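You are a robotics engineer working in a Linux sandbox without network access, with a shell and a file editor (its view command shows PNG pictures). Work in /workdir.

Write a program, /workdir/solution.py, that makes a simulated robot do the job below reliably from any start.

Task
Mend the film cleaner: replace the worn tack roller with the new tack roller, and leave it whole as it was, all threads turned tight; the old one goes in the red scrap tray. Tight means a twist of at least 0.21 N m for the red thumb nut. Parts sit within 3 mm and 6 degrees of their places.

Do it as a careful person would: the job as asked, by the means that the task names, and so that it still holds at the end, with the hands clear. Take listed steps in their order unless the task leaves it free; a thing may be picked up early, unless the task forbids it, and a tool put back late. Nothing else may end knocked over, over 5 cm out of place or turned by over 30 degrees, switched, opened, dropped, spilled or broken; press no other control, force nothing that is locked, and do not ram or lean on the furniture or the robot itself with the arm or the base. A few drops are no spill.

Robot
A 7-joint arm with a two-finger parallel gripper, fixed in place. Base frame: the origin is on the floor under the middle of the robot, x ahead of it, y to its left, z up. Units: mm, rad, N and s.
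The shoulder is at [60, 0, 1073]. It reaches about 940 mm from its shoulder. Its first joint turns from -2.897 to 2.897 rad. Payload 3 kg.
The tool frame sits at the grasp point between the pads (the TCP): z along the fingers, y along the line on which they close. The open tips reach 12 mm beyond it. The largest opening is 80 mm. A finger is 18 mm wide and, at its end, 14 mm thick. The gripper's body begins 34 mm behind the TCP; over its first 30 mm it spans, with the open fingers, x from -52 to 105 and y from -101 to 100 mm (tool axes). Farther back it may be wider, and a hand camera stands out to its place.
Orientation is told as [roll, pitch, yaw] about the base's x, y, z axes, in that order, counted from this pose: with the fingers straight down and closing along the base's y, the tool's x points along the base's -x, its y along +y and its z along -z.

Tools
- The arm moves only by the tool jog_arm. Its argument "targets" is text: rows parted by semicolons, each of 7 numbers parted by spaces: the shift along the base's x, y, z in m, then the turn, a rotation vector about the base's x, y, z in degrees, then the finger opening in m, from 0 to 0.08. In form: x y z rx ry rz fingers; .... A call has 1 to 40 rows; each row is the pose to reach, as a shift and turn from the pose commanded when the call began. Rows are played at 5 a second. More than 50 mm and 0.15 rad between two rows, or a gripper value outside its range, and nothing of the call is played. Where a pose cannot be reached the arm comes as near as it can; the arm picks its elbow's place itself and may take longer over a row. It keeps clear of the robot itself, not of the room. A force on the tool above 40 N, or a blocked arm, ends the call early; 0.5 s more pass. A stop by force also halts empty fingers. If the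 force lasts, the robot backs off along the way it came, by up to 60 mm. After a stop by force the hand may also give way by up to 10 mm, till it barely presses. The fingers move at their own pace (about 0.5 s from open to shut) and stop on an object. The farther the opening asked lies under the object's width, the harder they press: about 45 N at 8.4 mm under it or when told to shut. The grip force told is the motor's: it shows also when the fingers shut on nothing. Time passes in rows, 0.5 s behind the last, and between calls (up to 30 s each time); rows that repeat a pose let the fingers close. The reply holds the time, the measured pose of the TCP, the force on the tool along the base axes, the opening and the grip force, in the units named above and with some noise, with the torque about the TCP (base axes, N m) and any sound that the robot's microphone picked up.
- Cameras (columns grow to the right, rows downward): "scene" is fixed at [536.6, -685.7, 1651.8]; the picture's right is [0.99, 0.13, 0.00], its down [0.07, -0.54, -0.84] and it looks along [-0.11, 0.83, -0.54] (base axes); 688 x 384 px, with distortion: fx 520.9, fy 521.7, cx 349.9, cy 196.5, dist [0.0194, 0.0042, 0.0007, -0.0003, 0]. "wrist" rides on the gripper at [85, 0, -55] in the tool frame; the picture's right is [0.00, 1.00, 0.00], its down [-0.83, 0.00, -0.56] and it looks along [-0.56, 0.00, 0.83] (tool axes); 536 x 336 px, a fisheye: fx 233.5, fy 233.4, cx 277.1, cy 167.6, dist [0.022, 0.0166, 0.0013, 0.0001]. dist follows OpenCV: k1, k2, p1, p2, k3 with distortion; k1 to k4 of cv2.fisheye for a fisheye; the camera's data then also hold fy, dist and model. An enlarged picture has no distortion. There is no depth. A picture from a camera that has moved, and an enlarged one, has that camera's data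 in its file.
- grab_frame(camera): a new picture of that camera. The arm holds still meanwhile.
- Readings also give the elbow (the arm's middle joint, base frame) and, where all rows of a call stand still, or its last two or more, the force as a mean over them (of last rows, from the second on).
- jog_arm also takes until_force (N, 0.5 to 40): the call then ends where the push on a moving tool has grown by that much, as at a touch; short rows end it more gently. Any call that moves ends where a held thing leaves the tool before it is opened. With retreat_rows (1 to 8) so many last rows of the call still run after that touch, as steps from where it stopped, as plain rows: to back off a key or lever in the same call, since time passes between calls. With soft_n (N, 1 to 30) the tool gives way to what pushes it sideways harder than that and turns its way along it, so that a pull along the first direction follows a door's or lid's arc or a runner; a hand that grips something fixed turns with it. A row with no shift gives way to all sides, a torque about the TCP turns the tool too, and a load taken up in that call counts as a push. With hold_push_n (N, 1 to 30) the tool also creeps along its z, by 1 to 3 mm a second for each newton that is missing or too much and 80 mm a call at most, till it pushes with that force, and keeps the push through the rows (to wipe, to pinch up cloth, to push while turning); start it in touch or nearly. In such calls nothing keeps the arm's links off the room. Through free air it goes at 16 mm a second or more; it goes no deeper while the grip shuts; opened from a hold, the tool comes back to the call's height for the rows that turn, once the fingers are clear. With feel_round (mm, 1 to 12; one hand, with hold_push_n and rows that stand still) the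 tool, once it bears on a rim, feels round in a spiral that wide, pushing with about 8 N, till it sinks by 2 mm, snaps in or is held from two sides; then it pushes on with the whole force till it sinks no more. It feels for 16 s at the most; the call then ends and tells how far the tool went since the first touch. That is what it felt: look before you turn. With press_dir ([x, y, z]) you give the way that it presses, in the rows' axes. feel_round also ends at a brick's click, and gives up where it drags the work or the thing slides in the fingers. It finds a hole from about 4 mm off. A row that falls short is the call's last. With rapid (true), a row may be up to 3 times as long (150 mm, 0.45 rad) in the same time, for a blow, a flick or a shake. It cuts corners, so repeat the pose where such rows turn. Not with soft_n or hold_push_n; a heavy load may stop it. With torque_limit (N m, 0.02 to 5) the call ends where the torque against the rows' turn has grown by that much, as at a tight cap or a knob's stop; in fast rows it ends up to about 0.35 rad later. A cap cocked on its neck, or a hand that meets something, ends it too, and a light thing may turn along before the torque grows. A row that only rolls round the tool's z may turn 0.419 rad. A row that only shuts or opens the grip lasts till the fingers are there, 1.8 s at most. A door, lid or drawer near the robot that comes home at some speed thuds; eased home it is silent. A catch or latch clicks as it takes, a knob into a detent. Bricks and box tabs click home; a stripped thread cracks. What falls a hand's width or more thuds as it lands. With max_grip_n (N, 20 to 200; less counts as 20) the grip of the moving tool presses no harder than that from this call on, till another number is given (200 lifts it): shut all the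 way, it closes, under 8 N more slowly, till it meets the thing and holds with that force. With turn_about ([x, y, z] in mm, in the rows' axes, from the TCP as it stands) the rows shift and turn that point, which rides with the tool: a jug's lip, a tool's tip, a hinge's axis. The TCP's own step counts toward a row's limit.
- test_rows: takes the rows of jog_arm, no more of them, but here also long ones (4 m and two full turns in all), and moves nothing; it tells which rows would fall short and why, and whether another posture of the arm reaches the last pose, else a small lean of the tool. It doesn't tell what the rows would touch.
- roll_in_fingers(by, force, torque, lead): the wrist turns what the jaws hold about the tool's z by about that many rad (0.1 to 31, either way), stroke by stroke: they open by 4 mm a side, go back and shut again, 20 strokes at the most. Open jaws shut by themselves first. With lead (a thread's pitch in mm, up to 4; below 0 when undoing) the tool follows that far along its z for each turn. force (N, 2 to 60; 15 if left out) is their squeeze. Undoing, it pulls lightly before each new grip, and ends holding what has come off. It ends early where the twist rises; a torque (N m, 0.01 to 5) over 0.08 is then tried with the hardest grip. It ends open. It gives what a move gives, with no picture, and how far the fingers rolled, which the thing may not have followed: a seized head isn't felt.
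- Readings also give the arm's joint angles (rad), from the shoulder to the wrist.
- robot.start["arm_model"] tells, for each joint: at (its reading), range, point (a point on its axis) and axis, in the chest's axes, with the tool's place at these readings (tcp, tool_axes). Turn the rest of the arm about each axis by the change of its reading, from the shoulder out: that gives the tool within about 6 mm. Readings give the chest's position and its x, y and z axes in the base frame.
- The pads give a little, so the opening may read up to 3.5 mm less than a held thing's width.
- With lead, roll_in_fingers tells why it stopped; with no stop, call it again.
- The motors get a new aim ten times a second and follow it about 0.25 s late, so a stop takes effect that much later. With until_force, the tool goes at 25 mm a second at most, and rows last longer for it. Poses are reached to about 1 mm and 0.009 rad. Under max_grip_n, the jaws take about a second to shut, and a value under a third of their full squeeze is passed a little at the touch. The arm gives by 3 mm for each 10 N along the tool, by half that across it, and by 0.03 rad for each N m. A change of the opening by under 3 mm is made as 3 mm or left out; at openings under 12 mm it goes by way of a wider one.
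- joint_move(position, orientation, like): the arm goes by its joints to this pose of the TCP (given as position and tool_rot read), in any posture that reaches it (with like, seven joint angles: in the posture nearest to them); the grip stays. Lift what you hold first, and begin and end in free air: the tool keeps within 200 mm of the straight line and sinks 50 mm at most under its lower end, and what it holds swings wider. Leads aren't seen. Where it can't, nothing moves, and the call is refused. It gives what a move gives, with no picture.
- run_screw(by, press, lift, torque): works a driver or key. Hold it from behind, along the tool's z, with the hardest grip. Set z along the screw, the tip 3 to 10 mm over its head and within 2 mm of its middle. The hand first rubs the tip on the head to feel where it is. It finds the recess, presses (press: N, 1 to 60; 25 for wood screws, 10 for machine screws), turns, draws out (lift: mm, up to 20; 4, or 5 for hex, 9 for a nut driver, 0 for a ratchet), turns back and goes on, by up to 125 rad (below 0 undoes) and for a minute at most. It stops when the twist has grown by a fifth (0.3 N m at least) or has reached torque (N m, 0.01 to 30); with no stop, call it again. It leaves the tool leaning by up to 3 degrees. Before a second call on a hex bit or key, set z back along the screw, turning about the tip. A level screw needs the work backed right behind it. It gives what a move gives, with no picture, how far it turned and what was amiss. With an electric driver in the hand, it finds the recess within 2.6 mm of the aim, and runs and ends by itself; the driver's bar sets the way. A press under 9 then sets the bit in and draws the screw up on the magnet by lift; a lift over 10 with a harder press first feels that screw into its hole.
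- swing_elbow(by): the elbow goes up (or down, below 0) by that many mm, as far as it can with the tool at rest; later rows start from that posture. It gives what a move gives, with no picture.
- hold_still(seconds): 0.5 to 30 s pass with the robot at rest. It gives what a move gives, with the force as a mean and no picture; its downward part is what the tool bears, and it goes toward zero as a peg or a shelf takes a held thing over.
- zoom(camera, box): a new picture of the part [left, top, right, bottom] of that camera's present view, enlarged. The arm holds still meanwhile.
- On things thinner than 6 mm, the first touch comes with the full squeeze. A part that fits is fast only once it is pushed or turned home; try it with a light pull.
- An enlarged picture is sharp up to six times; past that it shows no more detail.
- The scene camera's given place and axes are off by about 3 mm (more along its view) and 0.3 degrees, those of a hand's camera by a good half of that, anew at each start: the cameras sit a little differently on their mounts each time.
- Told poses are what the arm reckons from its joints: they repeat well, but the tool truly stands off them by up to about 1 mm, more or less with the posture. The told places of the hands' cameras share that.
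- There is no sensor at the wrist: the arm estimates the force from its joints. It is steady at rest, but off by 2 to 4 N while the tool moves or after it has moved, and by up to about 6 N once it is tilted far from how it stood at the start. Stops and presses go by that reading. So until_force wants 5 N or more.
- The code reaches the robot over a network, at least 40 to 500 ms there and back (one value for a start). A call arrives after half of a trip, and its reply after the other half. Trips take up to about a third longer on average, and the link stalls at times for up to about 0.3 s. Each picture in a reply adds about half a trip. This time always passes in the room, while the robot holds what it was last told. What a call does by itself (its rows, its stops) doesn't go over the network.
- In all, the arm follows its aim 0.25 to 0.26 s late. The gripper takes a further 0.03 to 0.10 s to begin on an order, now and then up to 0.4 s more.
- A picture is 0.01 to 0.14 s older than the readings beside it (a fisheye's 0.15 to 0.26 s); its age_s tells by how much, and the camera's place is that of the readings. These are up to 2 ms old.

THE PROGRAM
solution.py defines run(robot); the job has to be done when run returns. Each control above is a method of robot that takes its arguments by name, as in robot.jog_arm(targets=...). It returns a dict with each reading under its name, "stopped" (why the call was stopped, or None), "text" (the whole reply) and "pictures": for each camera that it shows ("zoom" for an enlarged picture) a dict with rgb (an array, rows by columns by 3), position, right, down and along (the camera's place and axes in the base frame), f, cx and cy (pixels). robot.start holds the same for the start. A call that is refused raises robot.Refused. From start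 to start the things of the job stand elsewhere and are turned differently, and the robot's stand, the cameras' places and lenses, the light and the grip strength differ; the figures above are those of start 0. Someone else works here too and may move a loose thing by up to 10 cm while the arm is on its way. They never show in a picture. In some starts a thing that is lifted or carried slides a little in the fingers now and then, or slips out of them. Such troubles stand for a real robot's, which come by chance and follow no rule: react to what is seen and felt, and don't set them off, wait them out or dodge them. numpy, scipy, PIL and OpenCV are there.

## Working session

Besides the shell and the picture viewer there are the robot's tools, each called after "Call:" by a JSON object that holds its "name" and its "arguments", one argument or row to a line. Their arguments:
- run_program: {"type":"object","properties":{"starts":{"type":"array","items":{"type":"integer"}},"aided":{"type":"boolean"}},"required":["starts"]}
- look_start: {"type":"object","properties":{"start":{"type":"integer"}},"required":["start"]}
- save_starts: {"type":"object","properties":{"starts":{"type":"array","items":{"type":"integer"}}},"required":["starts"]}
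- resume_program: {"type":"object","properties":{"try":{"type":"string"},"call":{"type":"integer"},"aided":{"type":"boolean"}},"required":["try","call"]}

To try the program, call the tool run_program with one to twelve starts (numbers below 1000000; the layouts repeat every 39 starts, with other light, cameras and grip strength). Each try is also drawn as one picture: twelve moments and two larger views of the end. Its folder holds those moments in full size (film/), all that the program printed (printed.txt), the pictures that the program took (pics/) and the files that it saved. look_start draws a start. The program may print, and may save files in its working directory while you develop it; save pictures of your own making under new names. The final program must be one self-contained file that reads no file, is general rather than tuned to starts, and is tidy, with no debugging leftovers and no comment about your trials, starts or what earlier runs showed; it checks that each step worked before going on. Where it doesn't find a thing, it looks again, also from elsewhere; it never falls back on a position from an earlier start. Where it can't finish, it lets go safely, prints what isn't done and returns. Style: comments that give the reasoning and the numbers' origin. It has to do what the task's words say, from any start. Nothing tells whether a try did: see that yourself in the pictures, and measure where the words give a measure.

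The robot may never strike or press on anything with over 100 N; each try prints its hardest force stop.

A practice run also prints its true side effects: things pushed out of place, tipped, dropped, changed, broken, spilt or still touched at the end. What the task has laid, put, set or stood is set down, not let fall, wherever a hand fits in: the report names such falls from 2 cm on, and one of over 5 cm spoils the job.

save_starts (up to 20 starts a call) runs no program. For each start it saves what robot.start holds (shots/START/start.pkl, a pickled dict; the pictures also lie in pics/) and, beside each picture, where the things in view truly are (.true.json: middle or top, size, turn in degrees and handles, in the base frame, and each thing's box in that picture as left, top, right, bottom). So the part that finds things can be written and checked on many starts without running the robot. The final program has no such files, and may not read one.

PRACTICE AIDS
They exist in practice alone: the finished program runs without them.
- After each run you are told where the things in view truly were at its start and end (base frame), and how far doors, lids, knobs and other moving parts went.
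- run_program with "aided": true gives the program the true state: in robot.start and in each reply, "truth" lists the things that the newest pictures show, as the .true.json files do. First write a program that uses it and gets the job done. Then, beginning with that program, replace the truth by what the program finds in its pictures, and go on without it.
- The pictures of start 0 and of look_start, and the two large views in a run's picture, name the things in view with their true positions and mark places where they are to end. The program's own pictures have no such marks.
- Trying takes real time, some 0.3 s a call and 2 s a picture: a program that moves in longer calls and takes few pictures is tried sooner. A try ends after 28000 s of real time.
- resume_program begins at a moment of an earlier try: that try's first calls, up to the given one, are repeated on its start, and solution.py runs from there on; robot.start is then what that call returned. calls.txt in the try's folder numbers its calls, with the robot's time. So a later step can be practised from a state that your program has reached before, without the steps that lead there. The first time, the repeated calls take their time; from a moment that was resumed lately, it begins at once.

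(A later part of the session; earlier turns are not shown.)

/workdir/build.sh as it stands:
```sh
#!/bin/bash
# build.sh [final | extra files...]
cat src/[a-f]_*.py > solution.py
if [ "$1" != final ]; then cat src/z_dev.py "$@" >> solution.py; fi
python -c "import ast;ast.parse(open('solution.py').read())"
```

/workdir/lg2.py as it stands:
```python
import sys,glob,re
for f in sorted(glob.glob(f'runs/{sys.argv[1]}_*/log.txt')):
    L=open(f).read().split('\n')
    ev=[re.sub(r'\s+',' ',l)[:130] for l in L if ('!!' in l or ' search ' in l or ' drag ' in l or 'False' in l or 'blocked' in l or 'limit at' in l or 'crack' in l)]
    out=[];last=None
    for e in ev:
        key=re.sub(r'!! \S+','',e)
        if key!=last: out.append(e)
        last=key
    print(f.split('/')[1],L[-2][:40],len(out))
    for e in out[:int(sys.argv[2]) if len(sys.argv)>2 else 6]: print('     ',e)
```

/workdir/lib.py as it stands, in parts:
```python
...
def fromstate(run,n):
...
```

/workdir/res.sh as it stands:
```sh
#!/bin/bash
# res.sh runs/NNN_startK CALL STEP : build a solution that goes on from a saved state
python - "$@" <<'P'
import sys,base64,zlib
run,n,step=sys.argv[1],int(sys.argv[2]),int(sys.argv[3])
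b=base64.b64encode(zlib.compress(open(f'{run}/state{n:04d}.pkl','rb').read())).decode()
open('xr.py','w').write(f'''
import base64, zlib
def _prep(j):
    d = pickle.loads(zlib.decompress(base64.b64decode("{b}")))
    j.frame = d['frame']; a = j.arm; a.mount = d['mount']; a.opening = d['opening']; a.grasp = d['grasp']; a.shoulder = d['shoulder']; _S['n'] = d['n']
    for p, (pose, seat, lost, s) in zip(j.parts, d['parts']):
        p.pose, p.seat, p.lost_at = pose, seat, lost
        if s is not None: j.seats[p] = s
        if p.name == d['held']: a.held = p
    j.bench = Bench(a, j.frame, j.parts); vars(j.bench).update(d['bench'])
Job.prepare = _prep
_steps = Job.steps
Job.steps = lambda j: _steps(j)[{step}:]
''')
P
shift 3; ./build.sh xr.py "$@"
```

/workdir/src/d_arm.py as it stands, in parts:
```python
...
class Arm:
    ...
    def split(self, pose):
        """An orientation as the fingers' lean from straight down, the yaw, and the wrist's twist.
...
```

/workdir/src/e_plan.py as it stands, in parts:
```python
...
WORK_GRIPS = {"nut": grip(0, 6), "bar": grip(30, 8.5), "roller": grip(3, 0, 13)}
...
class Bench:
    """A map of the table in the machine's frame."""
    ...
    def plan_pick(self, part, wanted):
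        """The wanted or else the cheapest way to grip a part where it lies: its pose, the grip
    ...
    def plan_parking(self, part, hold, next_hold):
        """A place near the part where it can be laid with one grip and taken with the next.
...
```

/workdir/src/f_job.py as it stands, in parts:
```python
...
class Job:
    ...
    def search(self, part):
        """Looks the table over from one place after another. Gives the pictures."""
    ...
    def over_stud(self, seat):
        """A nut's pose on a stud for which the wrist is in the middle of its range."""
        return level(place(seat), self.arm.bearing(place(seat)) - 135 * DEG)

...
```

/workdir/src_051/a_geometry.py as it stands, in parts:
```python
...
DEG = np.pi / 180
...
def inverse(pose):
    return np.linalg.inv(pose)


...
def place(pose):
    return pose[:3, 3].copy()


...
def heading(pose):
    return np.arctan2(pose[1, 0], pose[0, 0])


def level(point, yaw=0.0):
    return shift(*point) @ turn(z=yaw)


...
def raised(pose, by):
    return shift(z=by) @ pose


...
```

```bash
cd /workdir; cat > r2.py <<'E'
from lib import *
rng=np.random.default_rng(0)
bad=0;n=0
for run in sys.argv[1:]:
    L=open(run+'/log.txt').read()
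    m=re.search(r'#(\d+) ===== left',L)
    if not m: continue
    j=fromstate(run,int(m.group(1))); b=j.bench; a=j.arm; out=[]
    for part in (*j.nuts,j.bar,j.white):
        W=WORK_GRIPS[part.kind]
        seat=j.over_stud(part.seat) if part.kind=='nut' else part.seat
        a.pose=raised(seat,60)@W; part.seat=None; a.held=part
        calls=[]; f=Bench.parking_spots
        b.parking_spots=lambda *x: (calls.append(1),f(b,*x))[1]
        p=b.plan_parking(part,W,W); q=inverse(j.frame)@p; a.held=None
        ok=0
        for k in range(4):
            part.pose=p@level((*rng.normal(0,1.5,2),0),rng.normal(0,.01)); pl=b.plan_pick(part,W); ok+=pl is not None and pl[1] is W
        part.pose=p; n+=1; bad+=ok<4
        out.append('%d:(%.0f %.0f y%.0f)%s'%(len(calls),*place(q)[:2],heading(q)/DEG,'' if ok==4 else 'BAD%d'%ok))
    print(run[5:],int(run.split('start')[1])%39,*out,flush=True)
print(bad,n)
E
python r2.py runs/052* runs/050* > o1.txt 2>&1 & python r2.py runs/049* runs/048* > o2.txt 2>&1; wait; cat o1.txt o2.txt | cut -c1-150
```

```text
052_start600 15 1:(-135 -165 y-45) 1:(195 -120 y-45) 1:(75 -195 y0) 1:(-315 -180 y0)
052_start605 20 1:(-105 -165 y-45) 1:(195 -120 y-45) 1:(-330 -120 y-45) 1:(75 -195 y180)
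052_start606 21 1:(-165 -150 y-45) 1:(195 -120 y-45) 1:(75 -195 y-0) 1:(-345 -165 y-0)
052_start608 23 1:(-165 -150 y-45) 1:(195 -120 y-45) 1:(75 -195 y-0) 1:(-330 -75 y-0)
052_start609 24 1:(-165 -150 y-45) 1:(195 -120 y-45) 1:(75 -195 y0) 1:(-210 -225 y0)
052_start611 26 1:(-165 -150 y-45) 1:(180 -120 y-45) 1:(75 -195 y-0) 1:(-330 -75 y-0)
050_start478 10 1:(-90 -165 y-45) 1:(195 -120 y-45) 1:(105 -195 y0) 1:(-345 -195 y0)
050_start479 11 1:(-105 -165 y-45) 1:(195 -120 y-45) 1:(90 -195 y0) 1:(-240 -225 y0)
050_start480 12 1:(-240 -60 y-45) 1:(195 -120 y-45) 1:(-150 -180 y0) 1:(120 -195 y0)
050_start481 13 1:(-105 -165 y-45) 1:(195 -120 y-45) 1:(75 -195 y-0) 1:(-315 -30 y-0)
050_start482 14 1:(-165 -150 y-45) 1:(195 -120 y-45) 1:(75 -195 y-0) 1:(-345 -165 y-0)
050_start483 15 1:(-120 -165 y-45) 1:(195 -120 y-45) 1:(75 -195 y-0) 1:(-300 -180 y-0)
050_start484 16 1:(-105 -165 y-0) 1:(195 -120 y-0) 1:(90 -195 y-0) 1:(-300 0 y45)
050_start485 17 1:(-255 -60 y-45) 1:(195 -120 y-45) 1:(-90 -180 y-0) 1:(-375 -165 y-0)
050_start509 2 1:(-180 -150 y-45) 1:(195 -120 y-45) 1:(75 -195 y-0) 1:(-315 -195 y-0)
050_start513 6 1:(-210 -120 y-45) 1:(165 -135 y-45) 1:(105 -210 y0) 1:(-165 -195 y0)
050_start534 27 1:(-165 -150 y-45) 1:(30 -165 y-45) 1:(210 -195 y-0) 1:(-330 -195 y-0)
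050_start544 37 1:(-195 -135 y-45) 1:(75 -165 y-45) 1:(270 -195 y-0) 1:(-75 -195 y-0)
0 72
049_start469 1 1:(-165 -150 y-45) 1:(195 -120 y-45) 1:(75 -195 y0) 1:(-210 -225 y0)
049_start470 2 1:(-165 -150 y-45) 1:(195 -120 y-45) 1:(75 -195 y0) 1:(-315 -195 y0)
049_start471 3 1:(-255 -60 y-45) 1:(195 -120 y-45) 1:(-150 -180 y-0) 1:(120 -195 y-0)
049_start472 4 1:(-30 -180 y-45) 1:(195 -120 y-45) 1:(195 -195 y-0) 1:(-360 -180 y-0)
049_start473 5 1:(-255 -60 y-45) 1:(195 -120 y-45) 1:(-90 -165 y0) 1:(-375 -165 y0)
049_start474 6 1:(-165 -150 y-45) 1:(195 -120 y-45) 1:(75 -195 y0) 1:(-345 -180 y0)
049_start475 7 1:(-255 -60 y-45) 1:(195 -120 y-45) 1:(-90 -180 y0) 1:(-375 -180 y0)
049_start476 8 1:(-240 -0 y-45) 1:(195 -120 y-45) 1:(75 -195 y-0) 1:(-450 -120 y-90)
049_start477 9 1:(-255 -60 y-45) 1:(195 -120 y-45) 1:(-150 -180 y-0) 1:(120 -195 y-0)
049_start490 22 1:(-240 -75 y-45) 1:(60 -150 y-0) 1:(-150 -180 y-0) 1:(345 -90 y-90)
049_start495 27 1:(-180 -150 y-45) 1:(30 -180 y-45) 1:(240 -210 y0) 1:(-330 -195 y0)
049_start505 37 1:(-165 -150 y-45) 1:(75 -165 y-45) 1:(270 -195 y-0) 1:(-345 -180 y-0)
048_start457 28 1:(-165 -150 y-45) 1:(195 -120 y-45) 1:(75 -195 y0) 1:(-420 -120 y-90)
048_start458 29 1:(-165 -150 y-45) 1:(195 -120 y-45) 1:(75 -195 y-0) 1:(-345 -135 y-0)
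048_start459 30 1:(-165 -150 y-45) 1:(195 -120 y-45) 1:(75 -195 y0) 1:(-345 -210 y0)
048_start460 31 1:(-105 -165 y-45) 1:(195 -120 y-45) 1:(90 -195 y-0) 1:(-375 -180 y-0)
048_start461 32 1:(-105 -165 y-45) 1:(195 -120 y-45) 1:(90 -195 y-0) 1:(-330 -210 y-0)
048_start462 33 1:(-165 -150 y-45) 1:(195 -120 y-45) 1:(75 -195 y0) 1:(-345 -120 y0)
048_start463 34 1:(-210 -120 y-45) 1:(195 -120 y-45) 1:(75 -195 y-0) 1:(-195 -195 y-0)
048_start464 35 1:(-195 -135 y-45) 1:(195 -120 y-45) 1:(30 -210 y-0) 1:(-375 -180 y-0)
048_start465 36 1:(-165 -150 y-45) 1:(195 -120 y-45) 1:(75 -195 y0) 1:(-345 -195 y0)
048_start466 37 1:(-165 -150 y-45) 1:(75 -165 y-45) 1:(270 -195 y-0) 1:(-345 -180 y-0)
048_start467 38 1:(-75 -165 y-45) 1:(195 -120 y-45) 1:(120 -195 y0) 1:(-375 -195 y0)
048_start468 0 1:(-240 -60 y-45) 1:(195 -120 y-45) 1:(-150 -180 y-0) 1:(105 -195 y-0)
0 96
```

```bash
cd /workdir; ./res.sh runs/052_start608 151 4; head -c 0 solution.py; sed -n 150,152p runs/052_start608/calls.txt
```

```text
150 615.0 s hold_still
151 615.1 s grab_frame
152 616.4 s swing_elbow
```

Call:
{"name": "resume_program", "arguments": {
  "try": "052_start608",
  "call": 151
}}

```text
start 608: the program ran to its end; ended at 1399 s after 245 calls; force stops 0; side effects: none; picture: runs/053_start608/film.png
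truly, at the start (base frame, mm): new tack roller middle [766.0, 81.0, 758.0], turned -96.0 degrees; white adhesive roll middle [630.0, -85.0, 837.0], turned -90.0 degrees; yellow bridge bar middle [630.0, -85.0, 862.0], turned -90.0 degrees; red thumb nut middle [630.0, 27.0, 877.0], turned -90.0 degrees; red thumb nut middle [630.0, -197.0, 877.0], turned -90.0 degrees; worn tack roller middle [630.0, -85.0, 801.0], turned -90.0 degrees; red scrap tray top [660.0, -375.0, 744.0], turned -90.0 degrees
truly, at the end (base frame, mm): new tack roller middle [630.0, -85.0, 801.0], turned -90.0 degrees; white adhesive roll middle [630.0, -84.0, 837.0], turned -90.0 degrees; yellow bridge bar middle [631.0, -85.0, 862.0], turned -90.0 degrees; red thumb nut middle [630.0, 27.0, 877.0], turned 169.0 degrees; red thumb nut middle [630.0, -197.0, 877.0], turned -140.0 degrees; worn tack roller middle [661.0, -375.0, 762.0], turned 90.0 degrees; red scrap tray top [660.0, -375.0, 744.0], turned -90.0 degrees
Done: lay the worn tack roller in the tray.
Done: put in the new tack roller.
Done: put in the white adhesive roll.
Done: put in the bridge bar.
Done: tighten the left thumb nut.
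Done: tighten the right thumb nut.
```

```bash
cd /workdir; sed -n 1,14p runs/053_start608/log.txt | cut -c1-240; python lg2.py 053; grep -c swing_elbow runs/053_start608/log.txt; grep joint_move runs/053_start608/log.txt | cut -c1-250
```

```text
  615.1 #151 ===== worn tack roller
  615.1 #152 > swing_elbow {'by': 100}  ['out of reach, approached as far as the arm can: row 1'] [0.4, -1.1, -0.5] 43.0  z 915.0 j3,7 [2.402, -0.789]  t: 616.1 616.1
  616.1 #152 route 3 175 (0.0 -120.0 330.0|r0.0 p-15.0 y-90.0)
  621.8 #154 > swing_elbow {'by': 100}  ['out of reach, approached as far as the arm can: row 1'] [0.2, 0.4, -2.1] 43.0  z 1070.1 j3,7 [2.232, -0.037]  t: 622.7 622.7
  622.7 #155 > joint_move {'position': [510.2, -84.2, 1070.1], 'orientation': [-0.002, 0.26, 0.002], 'like': [0.787592653589793, -0.187, -0.9095926535897929, 2.159, -0.176, 1.365, -0.037]}  [] [-1.5, -1.2, 0.1] 43.0  z 1070.3 j3,7 [-0.916, 
  628.6 #155 lift_out worn tack roller
  628.6 #156  > swing_elbow {'by': 100}  ['out of reach, approached as far as the arm can: row 1'] [-1.5, -1.2, 0.1] 43.0  z 1070.4 j3,7 [-0.915, -0.03]  t: 629.5 629.5
  629.5 #156  route 3 178 (3.0 -0.0 178.0|r0.0 p-13.0 y-0.0)
  635.2 #158  > swing_elbow {'by': 100}  ['out of reach, approached as far as the arm can: row 1'] [-1.0, -1.7, 0.0] 47.2  z 917.8 j3,7 [-0.62, -1.63]  t: 636.2 636.2
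  647.4 #169  settle (3.5 0.6 93.2|r0.1 p-13.0 y-0.3) want (3.0 -0.0 93.0|r0.0 p-13.0 y-0.0) j3 -0.518
  652.9 #171  close_on worn tack roller 33.6 44.6 (3.8 0.1 60.6|r0.1 p-13.0 y-0.3)
  666.1 #175  inspect (-0.1 1.0 168.4|r-0.0 p0.0 y-0.3) (0.98, 0.99) n 1 hold [ 3.5  0.  -0.5] tool (3.5 1.0 167.8|r0.1 p-13.0 y-0.3) 
  666.1 #175 scrap worn tack roller
  666.1 #175  route 3 185 (291.1 -121.6 175.0|r0.0 p-20.0 y0.2)
053_start608  1398.7 #396 end; real 462 cpu 14 0
7
  622.7 #155 > joint_move {'position': [510.2, -84.2, 1070.1], 'orientation': [-0.002, 0.26, 0.002], 'like': [0.787592653589793, -0.187, -0.9095926535897929, 2.159, -0.176, 1.365, -0.037]}  [] [-1.5, -1.2, 0.1] 43.0  z 1070.3 j3,7 [-0.916, -0.03] [0.
```

```bash
cd /workdir; ./build.sh; cp -r src src_053; awk 'length>120' src/[a-f]_*.py | wc -l
```

```text
0
```

Call:
{"name": "run_program", "arguments": {
  "starts": [636,637,638,639,640,641,642,643,644,645,646,647]
}}

```text
start 636: the program ran to its end; ended at 1254 s after 252 calls; force stops 0; side effects: none; picture: runs/054_start636/film.png
truly, at the start (base frame, mm): new tack roller middle [268.0, 789.0, 758.0], turned 10.0 degrees; white adhesive roll middle [435.0, 527.0, 837.0], turned -45.0 degrees; yellow bridge bar middle [435.0, 527.0, 862.0], turned -45.0 degrees; red thumb nut middle [356.0, 606.0, 877.0], turned -45.0 degrees; red thumb nut middle [514.0, 448.0, 877.0], turned -45.0 degrees; worn tack roller middle [435.0, 527.0, 801.0], turned -45.0 degrees; red scrap tray top [661.0, 343.0, 744.0], turned -45.0 degrees
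truly, at the end (base frame, mm): 
Done: take off the left thumb nut.
Trying again: the right thumb nut is not in the fingers.
Trying again: the right thumb nut is nowhere to be seen.
Trying again: the right thumb nut is nowhere to be seen.
Trying again: the right thumb nut is nowhere to be seen.
Trying again: the right thumb nut is nowhere to be seen.
Trying again: the right thumb nut is nowhere to be seen.
Trying again: the right thumb nut is nowhere to be seen.
Trying again: the right thumb nut is nowhere to be seen.
Stopped: the right thumb nut could not be brought to its place. Not done: take off the right thumb nut; take off the bridge bar; take off the white adhesive roll; lay the worn tack roller in the tray; put in the new tack roller; put in the white adhesive roll; put in the bridge bar; tighten the left thumb nut; tighten the right thumb nut.

start 637: the program ran to its end; ended at 1452 s after 359 calls; force stops 0; side effects: none; picture: runs/054_start637/film.png
truly, at the start (base frame, mm): new tack roller middle [177.0, 604.0, 758.0], turned -40.0 degrees; white adhesive roll middle [470.0, 491.0, 837.0], turned -45.0 degrees; yellow bridge bar middle [470.0, 491.0, 862.0], turned -45.0 degrees; red thumb nut middle [391.0, 571.0, 877.0], turned -45.0 degrees; red thumb nut middle [549.0, 412.0, 877.0], turned -45.0 degrees; worn tack roller middle [470.0, 491.0, 801.0], turned -45.0 degrees; red scrap tray top [697.0, 308.0, 744.0], turned -45.0 degrees; leaflet middle [568.0, 749.0, 873.0], turned -45.0 degrees
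truly, at the end (base frame, mm): new tack roller middle [470.0, 492.0, 801.0], turned -45.0 degrees; white adhesive roll middle [471.0, 491.0, 837.0], turned -45.0 degrees; yellow bridge bar middle [469.0, 491.0, 862.0], turned -45.0 degrees; red thumb nut middle [391.0, 571.0, 877.0], turned 62.0 degrees; red thumb nut middle [549.0, 412.0, 877.0], turned 72.0 degrees; worn tack roller middle [697.0, 308.0, 762.0], turned -45.0 degrees; red scrap tray top [697.0, 308.0, 744.0], turned -45.0 degrees
Done: take off the left thumb nut.
Done: take off the right thumb nut.
Done: take off the bridge bar.
Done: take off the white adhesive roll.
Done: lay the worn tack roller in the tray.
Done: put in the new tack roller.
Done: put in the white adhesive roll.
Done: put in the bridge bar.
Done: tighten the left thumb nut.
Done: tighten the right thumb nut.

start 638: the program ran to its end; ended at 1485 s after 348 calls; force stops 0; side effects: none; picture: runs/054_start638/film.png
truly, at the start (base frame, mm): new tack roller middle [270.0, 793.0, 758.0], turned -106.0 degrees; white adhesive roll middle [470.0, 491.0, 837.0], turned -45.0 degrees; yellow bridge bar middle [470.0, 491.0, 862.0], turned -45.0 degrees; red thumb nut middle [391.0, 571.0, 877.0], turned -45.0 degrees; red thumb nut middle [549.0, 412.0, 877.0], turned -45.0 degrees; worn tack roller middle [470.0, 491.0, 801.0], turned -45.0 degrees; red scrap tray top [697.0, 308.0, 744.0], turned -45.0 degrees; red scrap tray middle [697.0, 308.0, 755.0], turned -45.0 degrees
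truly, at the end (base frame, mm): new tack roller middle [470.0, 491.0, 801.0], turned 135.0 degrees; white adhesive roll middle [470.0, 492.0, 837.0], turned -45.0 degrees; yellow bridge bar middle [470.0, 492.0, 862.0], turned -45.0 degrees; red thumb nut middle [391.0, 571.0, 877.0], turned 102.0 degrees; red thumb nut middle [549.0, 412.0, 877.0], turned 77.0 degrees; worn tack roller middle [697.0, 308.0, 762.0], turned -52.0 degrees; red scrap tray top [697.0, 308.0, 744.0], turned -45.0 degrees
Done: take off the left thumb nut.
Done: take off the right thumb nut.
Done: take off the bridge bar.
Done: take off the white adhesive roll.
Done: lay the worn tack roller in the tray.
Done: put in the new tack roller.
Done: put in the white adhesive roll.
Done: put in the bridge bar.
Done: tighten the left thumb nut.
Done: tighten the right thumb nut.

start 639: the program ran to its end; ended at 1498 s after 349 calls; force stops 0; side effects: none; picture: runs/054_start639/film.png
truly, at the start (base frame, mm): new tack roller middle [316.0, 687.0, 758.0], turned 91.0 degrees; white adhesive roll middle [506.0, 527.0, 837.0], turned -45.0 degrees; yellow bridge bar middle [506.0, 527.0, 862.0], turned -45.0 degrees; red thumb nut middle [426.0, 606.0, 877.0], turned -45.0 degrees; red thumb nut middle [585.0, 448.0, 877.0], turned -45.0 degrees; worn tack roller middle [506.0, 527.0, 801.0], turned -45.0 degrees; red scrap tray top [732.0, 343.0, 744.0], turned -45.0 degrees
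truly, at the end (base frame, mm): new tack roller middle [505.0, 527.0, 801.0], turned 135.0 degrees; white adhesive roll middle [506.0, 527.0, 837.0], turned -45.0 degrees; yellow bridge bar middle [505.0, 527.0, 862.0], turned -45.0 degrees; red thumb nut middle [426.0, 606.0, 877.0], turned 68.0 degrees; red thumb nut middle [585.0, 448.0, 877.0], turned 72.0 degrees; worn tack roller middle [732.0, 342.0, 762.0], turned 128.0 degrees; red scrap tray top [733.0, 342.0, 744.0], turned -45.0 degrees
Done: take off the left thumb nut.
Done: take off the right thumb nut.
Done: take off the bridge bar.
Done: take off the white adhesive roll.
Done: lay the worn tack roller in the tray.
Done: put in the new tack roller.
Done: put in the white adhesive roll.
Done: put in the bridge bar.
Done: tighten the left thumb nut.
Done: tighten the right thumb nut.

start 640: the program ran to its end; ended at 1601 s after 408 calls; force stops 1, the hardest at 58 N; side effects: none; picture: runs/054_start640/film.png
truly, at the start (base frame, mm): new tack roller middle [29.0, 661.0, 758.0], turned 3.0 degrees; white adhesive roll middle [329.0, 562.0, 837.0], turned -45.0 degrees; yellow bridge bar middle [329.0, 562.0, 862.0], turned -45.0 degrees; red thumb nut middle [250.0, 641.0, 877.0], turned -45.0 degrees; red thumb nut middle [408.0, 483.0, 877.0], turned -45.0 degrees; worn tack roller middle [329.0, 562.0, 801.0], turned -45.0 degrees; red scrap tray top [555.0, 378.0, 744.0], turned -45.0 degrees
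truly, at the end (base frame, mm): new tack roller middle [329.0, 562.0, 801.0], turned -45.0 degrees; white adhesive roll middle [329.0, 562.0, 837.0], turned -45.0 degrees; yellow bridge bar middle [329.0, 562.0, 862.0], turned -45.0 degrees; red thumb nut middle [250.0, 641.0, 877.0], turned 65.0 degrees; red thumb nut middle [408.0, 483.0, 877.0], turned -87.0 degrees; worn tack roller middle [555.0, 378.0, 762.0], turned 128.0 degrees; red scrap tray top [555.0, 379.0, 744.0], turned -45.0 degrees; leaflet middle [537.0, 686.0, 873.0], turned -44.0 degrees
Done: take off the left thumb nut.
Done: take off the right thumb nut.
Done: take off the bridge bar.
Trying again: the white adhesive roll is not in the fingers.
Done: take off the white adhesive roll.
Done: lay the worn tack roller in the tray.
Done: put in the new tack roller.
Done: put in the white adhesive roll.
Done: put in the bridge bar.
Done: tighten the left thumb nut.
Done: tighten the right thumb nut.

start 641: the program ran to its end; ended at 1312 s after 334 calls; force stops 0; side effects: none; picture: runs/054_start641/film.png
truly, at the start (base frame, mm): new tack roller middle [456.0, 666.0, 758.0], turned -29.0 degrees; white adhesive roll middle [541.0, 421.0, 837.0], turned -45.0 degrees; yellow bridge bar middle [541.0, 421.0, 862.0], turned -45.0 degrees; red thumb nut middle [462.0, 500.0, 877.0], turned -45.0 degrees; red thumb nut middle [620.0, 342.0, 877.0], turned -45.0 degrees; worn tack roller middle [541.0, 421.0, 801.0], turned -45.0 degrees; red scrap tray top [767.0, 237.0, 744.0], turned -45.0 degrees
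truly, at the end (base frame, mm): new tack roller middle [541.0, 421.0, 801.0], turned -45.0 degrees; white adhesive roll middle [541.0, 421.0, 837.0], turned -45.0 degrees; yellow bridge bar middle [541.0, 421.0, 862.0], turned -45.0 degrees; red thumb nut middle [462.0, 500.0, 877.0], turned 36.0 degrees; red thumb nut middle [620.0, 342.0, 877.0], turned 67.0 degrees; worn tack roller middle [768.0, 238.0, 762.0], turned -52.0 degrees; red scrap tray top [767.0, 237.0, 744.0], turned -45.0 degrees
Done: take off the left thumb nut.
Done: take off the right thumb nut.
Done: take off the bridge bar.
Done: take off the white adhesive roll.
Done: lay the worn tack roller in the tray.
Done: put in the new tack roller.
Done: put in the white adhesive roll.
Done: put in the bridge bar.
Done: tighten the left thumb nut.
Done: tighten the right thumb nut.

start 642: the program ran to its end; ended at 1538 s after 398 calls; force stops 0; side effects: none; picture: runs/054_start642/film.png
truly, at the start (base frame, mm): new tack roller middle [265.0, 709.0, 758.0], turned -103.0 degrees; white adhesive roll middle [470.0, 491.0, 837.0], turned -45.0 degrees; yellow bridge bar middle [470.0, 491.0, 862.0], turned -45.0 degrees; red thumb nut middle [391.0, 571.0, 877.0], turned -45.0 degrees; red thumb nut middle [549.0, 412.0, 877.0], turned -45.0 degrees; worn tack roller middle [470.0, 491.0, 801.0], turned -45.0 degrees; red scrap tray top [697.0, 308.0, 744.0], turned -45.0 degrees
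truly, at the end (base frame, mm): new tack roller middle [470.0, 492.0, 801.0], turned -45.0 degrees; white adhesive roll middle [469.0, 492.0, 837.0], turned -45.0 degrees; yellow bridge bar middle [470.0, 493.0, 862.0], turned -45.0 degrees; red thumb nut middle [391.0, 571.0, 877.0], turned 101.0 degrees; red thumb nut middle [549.0, 412.0, 877.0], turned 71.0 degrees; worn tack roller middle [704.0, 314.0, 762.0], turned 135.0 degrees; red scrap tray top [697.0, 308.0, 744.0], turned -45.0 degrees; leaflet middle [664.0, 628.0, 873.0], turned -37.0 degrees
Done: take off the left thumb nut.
Done: take off the right thumb nut.
Done: take off the bridge bar.
Done: take off the white adhesive roll.
Done: lay the worn tack roller in the tray.
Done: put in the new tack roller.
Done: put in the white adhesive roll.
Done: put in the bridge bar.
Done: tighten the left thumb nut.
Done: tighten the right thumb nut.

start 643: the program ran to its end; ended at 1358 s after 324 calls; force stops 0; side effects: none; picture: runs/054_start643/film.png
truly, at the start (base frame, mm): new tack roller middle [255.0, 757.0, 758.0], turned -139.0 degrees; white adhesive roll middle [470.0, 562.0, 837.0], turned -45.0 degrees; yellow bridge bar middle [470.0, 562.0, 862.0], turned -45.0 degrees; red thumb nut middle [391.0, 641.0, 877.0], turned -45.0 degrees; red thumb nut middle [549.0, 483.0, 877.0], turned -45.0 degrees; worn tack roller middle [470.0, 562.0, 801.0], turned -45.0 degrees; red scrap tray top [697.0, 378.0, 744.0], turned -45.0 degrees
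truly, at the end (base frame, mm): new tack roller middle [470.0, 562.0, 801.0], turned 135.0 degrees; white adhesive roll middle [471.0, 562.0, 837.0], turned -45.0 degrees; yellow bridge bar middle [470.0, 563.0, 862.0], turned -45.0 degrees; red thumb nut middle [391.0, 641.0, 877.0], turned 99.0 degrees; red thumb nut middle [549.0, 483.0, 877.0], turned 74.0 degrees; worn tack roller middle [691.0, 371.0, 762.0], turned -45.0 degrees; red scrap tray top [697.0, 378.0, 744.0], turned -45.0 degrees
Done: take off the left thumb nut.
Done: take off the right thumb nut.
Done: take off the bridge bar.
Done: take off the white adhesive roll.
Done: lay the worn tack roller in the tray.
Done: put in the new tack roller.
Done: put in the white adhesive roll.
Done: put in the bridge bar.
Done: tighten the left thumb nut.
Done: tighten the right thumb nut.

start 644: the program ran to its end; ended at 1412 s after 388 calls; force stops 0; side effects: none; picture: runs/054_start644/film.png
truly, at the start (base frame, mm): new tack roller middle [376.0, 612.0, 758.0], turned 91.0 degrees; white adhesive roll middle [576.0, 456.0, 837.0], turned -45.0 degrees; yellow bridge bar middle [576.0, 456.0, 862.0], turned -45.0 degrees; red thumb nut middle [497.0, 535.0, 877.0], turned -45.0 degrees; red thumb nut middle [655.0, 377.0, 877.0], turned -45.0 degrees; worn tack roller middle [576.0, 456.0, 801.0], turned -45.0 degrees; red scrap tray top [803.0, 272.0, 744.0], turned -45.0 degrees
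truly, at the end (base frame, mm): new tack roller middle [576.0, 456.0, 801.0], turned 135.0 degrees; white adhesive roll middle [576.0, 456.0, 837.0], turned -45.0 degrees; yellow bridge bar middle [576.0, 456.0, 862.0], turned -45.0 degrees; red thumb nut middle [497.0, 535.0, 877.0], turned 56.0 degrees; red thumb nut middle [655.0, 377.0, 877.0], turned 66.0 degrees; worn tack roller middle [802.0, 272.0, 762.0], turned -45.0 degrees; red scrap tray top [803.0, 273.0, 744.0], turned -45.0 degrees; leaflet middle [796.0, 599.0, 873.0], turned -48.0 degrees
Done: take off the left thumb nut.
Done: take off the right thumb nut.
Done: take off the bridge bar.
Done: take off the white adhesive roll.
Done: lay the worn tack roller in the tray.
Done: put in the new tack roller.
Done: put in the white adhesive roll.
Trying again: the bridge bar is not in the fingers.
Done: put in the bridge bar.
Done: tighten the left thumb nut.
Done: tighten the right thumb nut.

start 645: the program ran to its end; ended at 1310 s after 332 calls; force stops 0; side effects: none; picture: runs/054_start645/film.png
truly, at the start (base frame, mm): new tack roller middle [355.0, 685.0, 758.0], turned -67.0 degrees; white adhesive roll middle [541.0, 491.0, 837.0], turned -45.0 degrees; yellow bridge bar middle [541.0, 491.0, 862.0], turned -45.0 degrees; red thumb nut middle [462.0, 571.0, 877.0], turned -45.0 degrees; red thumb nut middle [620.0, 412.0, 877.0], turned -45.0 degrees; worn tack roller middle [541.0, 491.0, 801.0], turned -45.0 degrees; red scrap tray top [767.0, 308.0, 744.0], turned -45.0 degrees
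truly, at the end (base frame, mm): new tack roller middle [541.0, 492.0, 801.0], turned -45.0 degrees; white adhesive roll middle [541.0, 491.0, 837.0], turned -45.0 degrees; yellow bridge bar middle [541.0, 492.0, 862.0], turned -45.0 degrees; red thumb nut middle [462.0, 571.0, 877.0], turned 31.0 degrees; red thumb nut middle [620.0, 412.0, 877.0], turned 69.0 degrees; worn tack roller middle [767.0, 307.0, 762.0], turned -45.0 degrees; red scrap tray top [767.0, 308.0, 744.0], turned -45.0 degrees; leaflet middle [650.0, 702.0, 873.0], turned -45.0 degrees
Done: take off the left thumb nut.
Done: take off the right thumb nut.
Done: take off the bridge bar.
Done: take off the white adhesive roll.
Done: lay the worn tack roller in the tray.
Done: put in the new tack roller.
Done: put in the white adhesive roll.
Done: put in the bridge bar.
Done: tighten the left thumb nut.
Done: tighten the right thumb nut.

start 646: the program ran to its end; ended at 1467 s after 394 calls; force stops 0; side effects: none; picture: runs/054_start646/film.png
truly, at the start (base frame, mm): new tack roller middle [672.0, 444.0, 758.0], turned 42.0 degrees; white adhesive roll middle [580.0, 115.0, 837.0], turned -90.0 degrees; yellow bridge bar middle [580.0, 115.0, 862.0], turned -90.0 degrees; red thumb nut middle [580.0, 227.0, 877.0], turned -90.0 degrees; red thumb nut middle [580.0, 3.0, 877.0], turned -90.0 degrees; worn tack roller middle [580.0, 115.0, 801.0], turned -90.0 degrees; red scrap tray top [587.0, -83.0, 748.0], turned -179.0 degrees
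truly, at the end (base frame, mm): new tack roller middle [580.0, 115.0, 801.0], turned -90.0 degrees; white adhesive roll middle [580.0, 115.0, 837.0], turned -90.0 degrees; yellow bridge bar middle [580.0, 115.0, 862.0], turned -90.0 degrees; red thumb nut middle [580.0, 227.0, 877.0], turned 51.0 degrees; red thumb nut middle [580.0, 3.0, 877.0], turned -174.0 degrees; worn tack roller middle [586.0, -75.0, 767.0], turned 174.0 degrees; red scrap tray top [587.0, -83.0, 748.0], turned -179.0 degrees; red scrap tray middle [587.0, -84.0, 759.0], turned -179.0 degrees
Done: take off the left thumb nut.
Done: take off the right thumb nut.
Done: take off the bridge bar.
Done: take off the white adhesive roll.
Done: lay the worn tack roller in the tray.
Done: put in the new tack roller.
Trying again: the white adhesive roll is not in the fingers.
Done: put in the white adhesive roll.
Done: put in the bridge bar.
Done: tighten the left thumb nut.
Done: tighten the right thumb nut.

start 647: the program ran to its end; ended at 1465 s after 388 calls; force stops 0; side effects: none; picture: runs/054_start647/film.png
truly, at the start (base frame, mm): new tack roller middle [766.0, 81.0, 758.0], turned -96.0 degrees; white adhesive roll middle [630.0, -85.0, 837.0], turned -90.0 degrees; yellow bridge bar middle [630.0, -85.0, 862.0], turned -90.0 degrees; red thumb nut middle [630.0, 27.0, 877.0], turned -90.0 degrees; red thumb nut middle [630.0, -197.0, 877.0], turned -90.0 degrees; worn tack roller middle [630.0, -85.0, 801.0], turned -90.0 degrees; red scrap tray top [660.0, -375.0, 744.0], turned -90.0 degrees
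truly, at the end (base frame, mm): new tack roller middle [630.0, -84.0, 801.0], turned -90.0 degrees; white adhesive roll middle [630.0, -84.0, 837.0], turned -90.0 degrees; yellow bridge bar middle [630.0, -84.0, 862.0], turned -90.0 degrees; red thumb nut middle [630.0, 27.0, 877.0], turned 167.0 degrees; red thumb nut middle [630.0, -197.0, 877.0], turned 44.0 degrees; worn tack roller middle [650.0, -376.0, 762.0], turned 90.0 degrees; red scrap tray top [660.0, -375.0, 744.0], turned -90.0 degrees
Done: take off the left thumb nut.
Done: take off the right thumb nut.
Done: take off the bridge bar.
Done: take off the white adhesive roll.
Done: lay the worn tack roller in the tray.
Done: put in the new tack roller.
Done: put in the white adhesive roll.
Done: put in the bridge bar.
Done: tighten the left thumb nut.
Done: tighten the right thumb nut.
```

```bash
cd /workdir; python lg2.py 054 5; sed -n '/===== right/,$p' runs/054_start636/log.txt | head -50 | cut -c1-230
```

```text
054_start636  1254.0 #252 end; real 925 cpu 322 72
       530.4 #67 !! park the right thumb nut is not in the fingers
       545.5 #74 on_machine right thumb nut False (0.14, 0.14) n 4 
       550.5 #77 spot right thumb nut False False (0.0, 0.0) n 52 
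       550.5 #77 search right thumb nut
       558.9 #80 spot right thumb nut False False (0.0, 0.33) n 104 
054_start637  1451.5 #359 end; real 848 cpu 24 0
054_start638  1485.3 #348 end; real 884 cpu 25 2
       706.8 #145 spot new tack roller False False (0.26, 0.83) n 21 
       706.8 #145 search new tack roller
054_start639  1497.9 #349 end; real 900 cpu 25 0
054_start640  1601.2 #408 end; real 978 cpu 41 2
       604.3 #113 > jog_arm {} stopped in row 29: the force on the tool passed its limit at [] [-2.5, -0.1, 1.3] 12.4 z 789.4 j3,7 [-0.3
       612.5 #113 !! park the white adhesive roll is not in the fingers
054_start641  1312.1 #334 end; real 820 cpu 19 0
054_start642  1537.5 #398 end; real 926 cpu 28 1
       827.5 #215 slide_in False
054_start643  1358.1 #324 end; real 827 cpu 21 0
054_start644  1411.9 #388 end; real 843 cpu 28 2
       851.5 #248 !! line_up the bridge bar is not in the fingers
       861.8 #255 on_machine bridge bar False (0.01, 0.01) n 16 
054_start645  1310.1 #332 end; real 783 cpu 20 0
054_start646  1466.7 #394 end; real 880 cpu 28 1
       873.6 #248 !! line_up the white adhesive roll is not in the fingers
054_start647  1464.6 #388 end; real 872 cpu 29 0
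  300.4 #56 ===== right thumb nut
  300.4 #56 unscrew right thumb nut
  300.4 #56  route 3 178 (112.0 0.0 182.5|r0.0 p0.0 y-45.4)
  310.8 #58  settle (112.0 0.1 183.4|r0.0 p-0.2 y-45.3) want (112.0 0.0 182.5|r0.0 p0.0 y-45.4) j3 0.408
  315.7 #60  > roll_in_fingers {'by': -31, 'force': 20, 'lead': -1.25}  [] [1.3, -0.5, -1.0] 44.6 -15.551 z 885.2 j3,7 [0.892, -3.32]   388.3
  388.3 #61  > roll_in_fingers {'by': -31, 'force': 20, 'lead': -1.25}  [] [-0.2, -0.1, -1.1] 45.0 -15.708 z 889.9 j3,7 [0.908, -3.334]   462.1
  462.1 #62  > roll_in_fingers {'by': -31, 'force': 20, 'lead': -1.25} it has come off its thread and is still held [] [0.6, 0.1, -1.8] 28.8 -12.566 z 897.9 j3,7 [0.918, -3.349]   519.9
  521.5 #63  close_on right thumb nut 28.5 43.6 (111.8 -0.4 158.6|r0.6 p-0.1 y125.4)
  526.5 #66  inspect (109.4 2.9 167.3|r0.6 p-0.1 y125.4) (0.74, 0.89) n 3 hold [-3.7  0.   6.6] tool (111.6 -0.1 173.8|r0.6 p-0.1 y125.4) 
  526.5 #66 park right thumb nut
  526.5 #66  route 3 181 (180.0 -138.7 40.1|r0.0 p0.0 y90.0)
  526.5 #67  > jog_arm {} stopped in row 11: the held thing left the tool ['heard: thud'] [0.7, 1.6, -1.2] 0.0  z 916.5 j3,7 [1.107, -3.032]   530.4
  530.4 #67  !! park the right thumb nut is not in the fingers
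  530.4 #67 get_clear
  532.1 #68 recover right thumb nut
  532.1 #68   route 3 190 (112.0 -35.0 190.0|r0.0 p0.0 y-90.0)
  541.8 #71   route 3 190 (112.0 30.0 190.0|r0.0 p0.0 y-90.0)
  545.5 #74  on_machine right thumb nut False (0.14, 0.14) n 4 
  545.5 #74  route 3 179 (179.9 -135.0 175.0|r0.0 p-20.0 y-90.3)
  550.5 #77  spot right thumb nut False False (0.0, 0.0) n 52 
  550.5 #77  search right thumb nut
  550.5 #77   route 3 175 (0.0 -40.0 330.0|r0.0 p-15.0 y-90.0)
  558.9 #80   spot right thumb nut False False (0.0, 0.33) n 104 
  558.9 #80   route 3 330 (-260.0 -40.0 330.0|r0.0 p-15.0 y-90.0)
  573.3 #83   spot right thumb nut False False (0.0, 0.33) n 0 
  573.3 #83   route 5 330 (260.0 -40.0 330.0|r0.0 p-15.0 y-90.0)
  583.6 #86   spot right thumb nut False False (0.25, 0.25) n 104 
  583.6 #86   route 5 330 (130.0 -160.0 330.0|r0.0 p-15.0 y-90.0)
  599.7 #89   spot right thumb nut False False (0.0, 0.35) n 208 
  599.7 #89   route 3 330 (-130.0 -160.0 330.0|r0.0 p-15.0 y-90.0)
  619.8 #91   > swing_elbow {'by': 100}  ['out of reach, approached as far as the arm can: row 1'] [1.1, -1.2, -2.0] 0.0  z 1069.3 j3,7 [0.764, 0.45]  t: 620.8 620.8
  622.0 #93   spot right thumb nut False False (0.0, 0.35) n 0 
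  622.0 #94   > swing_elbow {'by': 100}  ['out of reach, approached as far as the arm can: row 1'] [1.0, -1.2, -1.9] 0.0  z 1069.3 j3,7 [0.764, 0.45]  t: 623.6 623.6
  623.6 #94   route 3 330 (-299.8 -54.8 330.0|r0.0 p-15.0 y-90.0)
  628.3 #97   spot right thumb nut False False (0.0, 0.35) n 0 
  628.3 #97   route 3 329 (380.0 0.0 330.0|r0.0 p-15.0 y-90.0)
  638.5 #100   spot right thumb nut False False (0.4, 0.4) n 104 
  638.5 #100   !! search the right thumb nut is nowhere to be seen
  638.5 #100  !! recover the right thumb nut is nowhere to be seen
  638.5 #100 get_clear
  638.5 #100 pick right thumb nut (64.9 -679.9 -733.2|r0.0 p0.0 y45.0)
  638.5 #100  plan_pick (179.9 -135.0 14.5|r0.0 p0.0 y-60.1) 51.2
  638.5 #100  route 3 175 (179.9 -135.0 175.0|r0.0 p-20.0 y-60.1)
  652.0 #103  spot right thumb nut False False (0.0, 0.0) n 52 
  652.0 #103  search right thumb nut
  652.0 #103   route 3 175 (0.0 -40.0 330.0|r0.0 p-15.0 y-90.0)
  658.8 #105   > swing_elbow {'by': 100}  ['out of reach, approached as far as the arm can: row 1'] [2.3, 0.6, -2.2] 0.0  z 1068.8 j3,7 [0.51, 0.267]  t: 660.1 660.1
  661.4 #107   spot right thumb nut False False (0.0, 0.31) n 52 
  661.4 #107   route 3 330 (-260.0 -40.0 330.0|r0.0 p-15.0 y-90.0)
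  671.6 #110   spot right thumb nut False False (0.0, 0.31) n 0 
```

View /workdir/runs/054_start636/film.png

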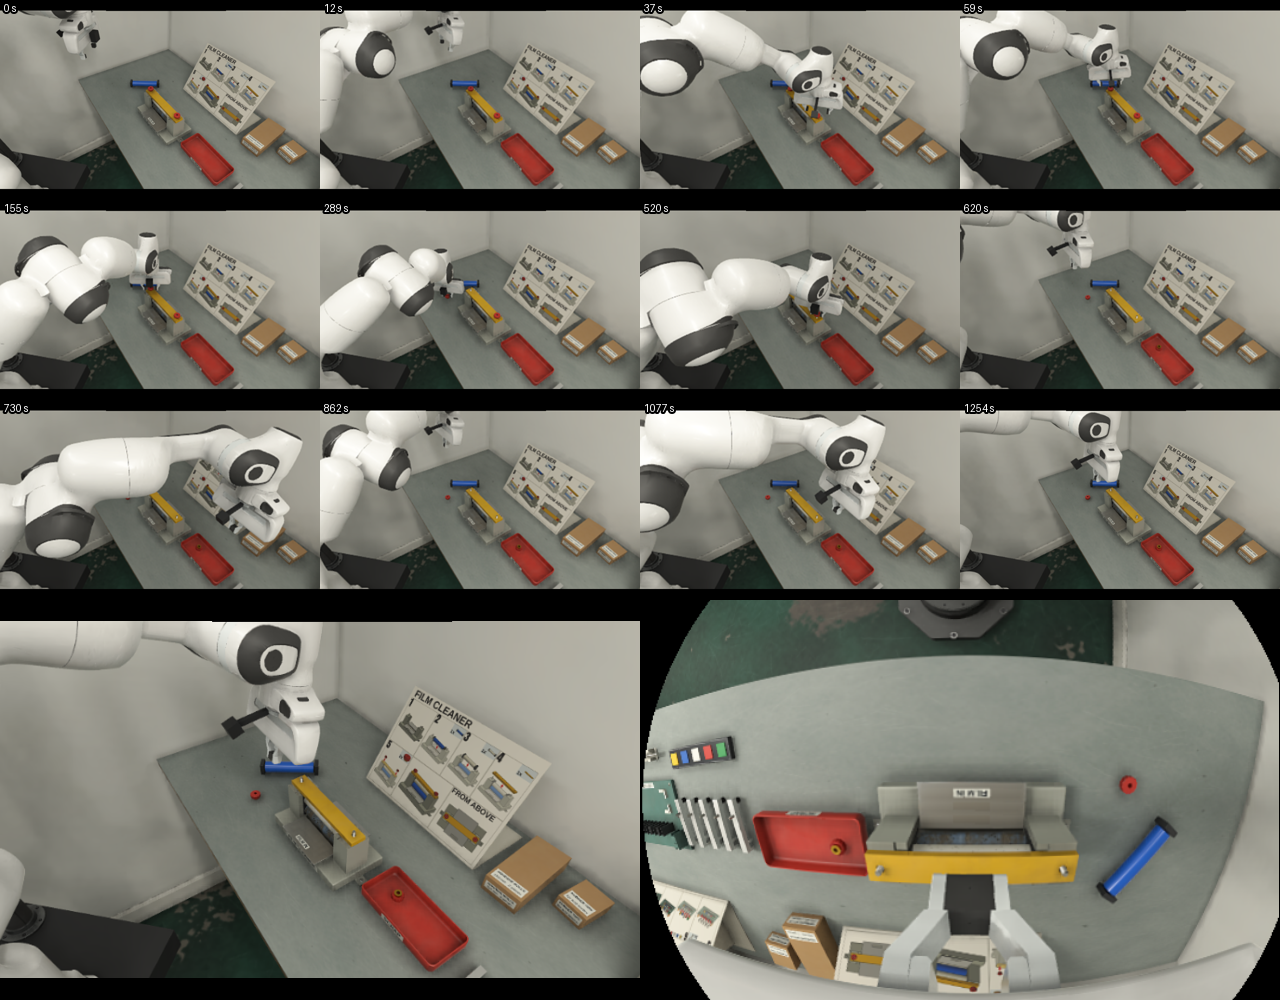

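```bash
cd /workdir; awk '/===== white/{c++} c==1' runs/054_start640/log.txt | head -40 | cut -c1-250
```

```text
  582.9 #105 ===== white adhesive roll
  582.9 #105 lift_out white adhesive roll
  582.9 #105  route 3 175 (3.0 -0.0 178.0|r0.0 p-13.0 y-0.0)
  588.9 #107  settle (2.9 -0.4 128.7|r0.0 p-13.0 y0.0) want (3.0 -0.0 129.0|r0.0 p-13.0 y-0.0) j3 0.038
  594.8 #109  close_on white adhesive roll 33.3 38.2 (2.7 0.1 97.4|r0.0 p-13.0 y0.0)
  604.3 #112  inspect (-0.1 -0.6 167.1|r0.0 p-0.0 y0.1) (0.82, 0.89) n 1 hold [2.9 0.  0.1] tool (2.8 -0.6 167.2|r0.0 p-13.0 y0.1) 
  604.3 #112 park white adhesive roll
  604.3 #112  route 3 185 (347.0 -148.0 43.1|r0.0 p-13.0 y45.0)
  604.3 #113  > jog_arm {} stopped in row 29: the force on the tool passed its limit at [] [-2.5, -0.1, 1.3] 12.4  z 789.4 j3,7 [-0.302, -2.234]   612.5
  612.5 #113  !! park the white adhesive roll is not in the fingers
  612.5 #113 get_clear
  619.5 #114 recover white adhesive roll
  619.5 #114  route 3 175 (345.2 -149.2 175.0|r0.0 p-20.0 y44.7)
  622.8 #117  spot white adhesive roll True (345.1 -149.3 18.0|r0.0 p0.0 y45.4) (1.0, 1.0) n 41 
  622.8 #117 pick white adhesive roll (166.9 -627.9 -740.3|r0.0 p-13.0 y45.0)
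  622.8 #117  plan_pick (343.0 -151.4 18.0|r0.0 p-13.0 y-134.6) 55.5
  622.8 #117  route 3 175 (345.1 -149.3 175.0|r0.0 p-20.0 y-134.6)
  640.3 #121  spot white adhesive roll True (345.1 -149.7 18.0|r0.0 p0.0 y45.2) (1.0, 1.0) n 41 
  640.3 #121  plan_pick (343.0 -151.8 18.0|r0.0 p-13.0 y-134.8) 55.5
  640.3 #121  route 3 70 (343.0 -151.8 63.0|r0.0 p-13.0 y-134.8)
  653.2 #126  settle (343.1 -151.2 47.4|r0.3 p-12.9 y-134.8) want (343.0 -151.6 48.2|r0.0 p-13.0 y-134.7) j3 -0.173
  658.9 #128  close_on white adhesive roll 33.3 37.8 (342.7 -152.2 18.4|r0.3 p-13.0 y-134.8)
  661.1 #129 park white adhesive roll
  661.1 #129  route 3 116 (347.6 -147.4 43.3|r0.3 p-13.0 y44.9)
  674.9 #133  inspect (345.0 -149.2 43.9|r-0.0 p-0.1 y44.7) (0.78, 0.87) n 2 hold [ 3.7 -0.   0.2] tool (347.6 -146.6 44.1|r0.3 p-13.1 y44.7) 
  674.9 #133  set_down (345.0 -150.0 18.0|r0.0 p0.0 y45.0)
  677.0 #135   > jog_arm {'until_force': 7} stopped in row 13: FORCE [] [-3.3, -2.3, 0.7] 33.3  z 758.5 j3,7 [-0.318, -1.969]   680.5
  685.1 #137  route 3 70 (345.0 -150.0 175.0|r0.0 p-20.0 y45.2)
  689.1 #140  spot white adhesive roll True (345.6 -149.8 18.0|r0.0 p0.0 y45.2) (0.81, 0.94) n 1 
  689.1 #140 ===== worn tack roller
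  689.1 #140 lift_out worn tack roller
  689.1 #140  route 3 179 (3.0 -0.0 178.0|r0.0 p-13.0 y-0.0)
  697.2 #142  settle (2.5 0.1 93.5|r0.0 p-12.8 y-0.0) want (3.0 -0.0 93.0|r0.0 p-13.0 y-0.0) j3 0.15
  703.4 #144  close_on worn tack roller 33.5 38.2 (3.2 -0.1 60.7|r0.0 p-12.8 y-0.0)
  717.2 #148  inspect (-0.9 -0.1 168.2|r0.0 p0.0 y-0.0) (0.96, 0.97) n 1 hold [ 3.4 -0.  -0.3] tool (2.5 -0.1 167.9|r0.0 p-12.8 y-0.0) 
  717.2 #148 scrap worn tack roller
  717.2 #148  route 3 185 (291.2 -121.7 175.0|r0.0 p-20.0 y0.2)
  724.1 #151  inspect (288.1 -121.6 175.3|r-0.1 p-7.0 y0.2) (1.0, 1.0) n 1 hold [ 3.4 -0.  -0.5] tool (291.5 -121.6 175.2|r-0.1 p-20.0 y0.3) 
  726.1 #153  spot scrap tray True (289.8 29.5 14.3|r-0.6 p-0.2 y-0.2) (0.88, 0.88) n 1 
  726.1 #153  plan_scrapping (289.8 29.6 21.3|r0.6 p0.3 y172.8) (286.4 30.0 20.7|r0.6 p-12.7 y172.7)
```

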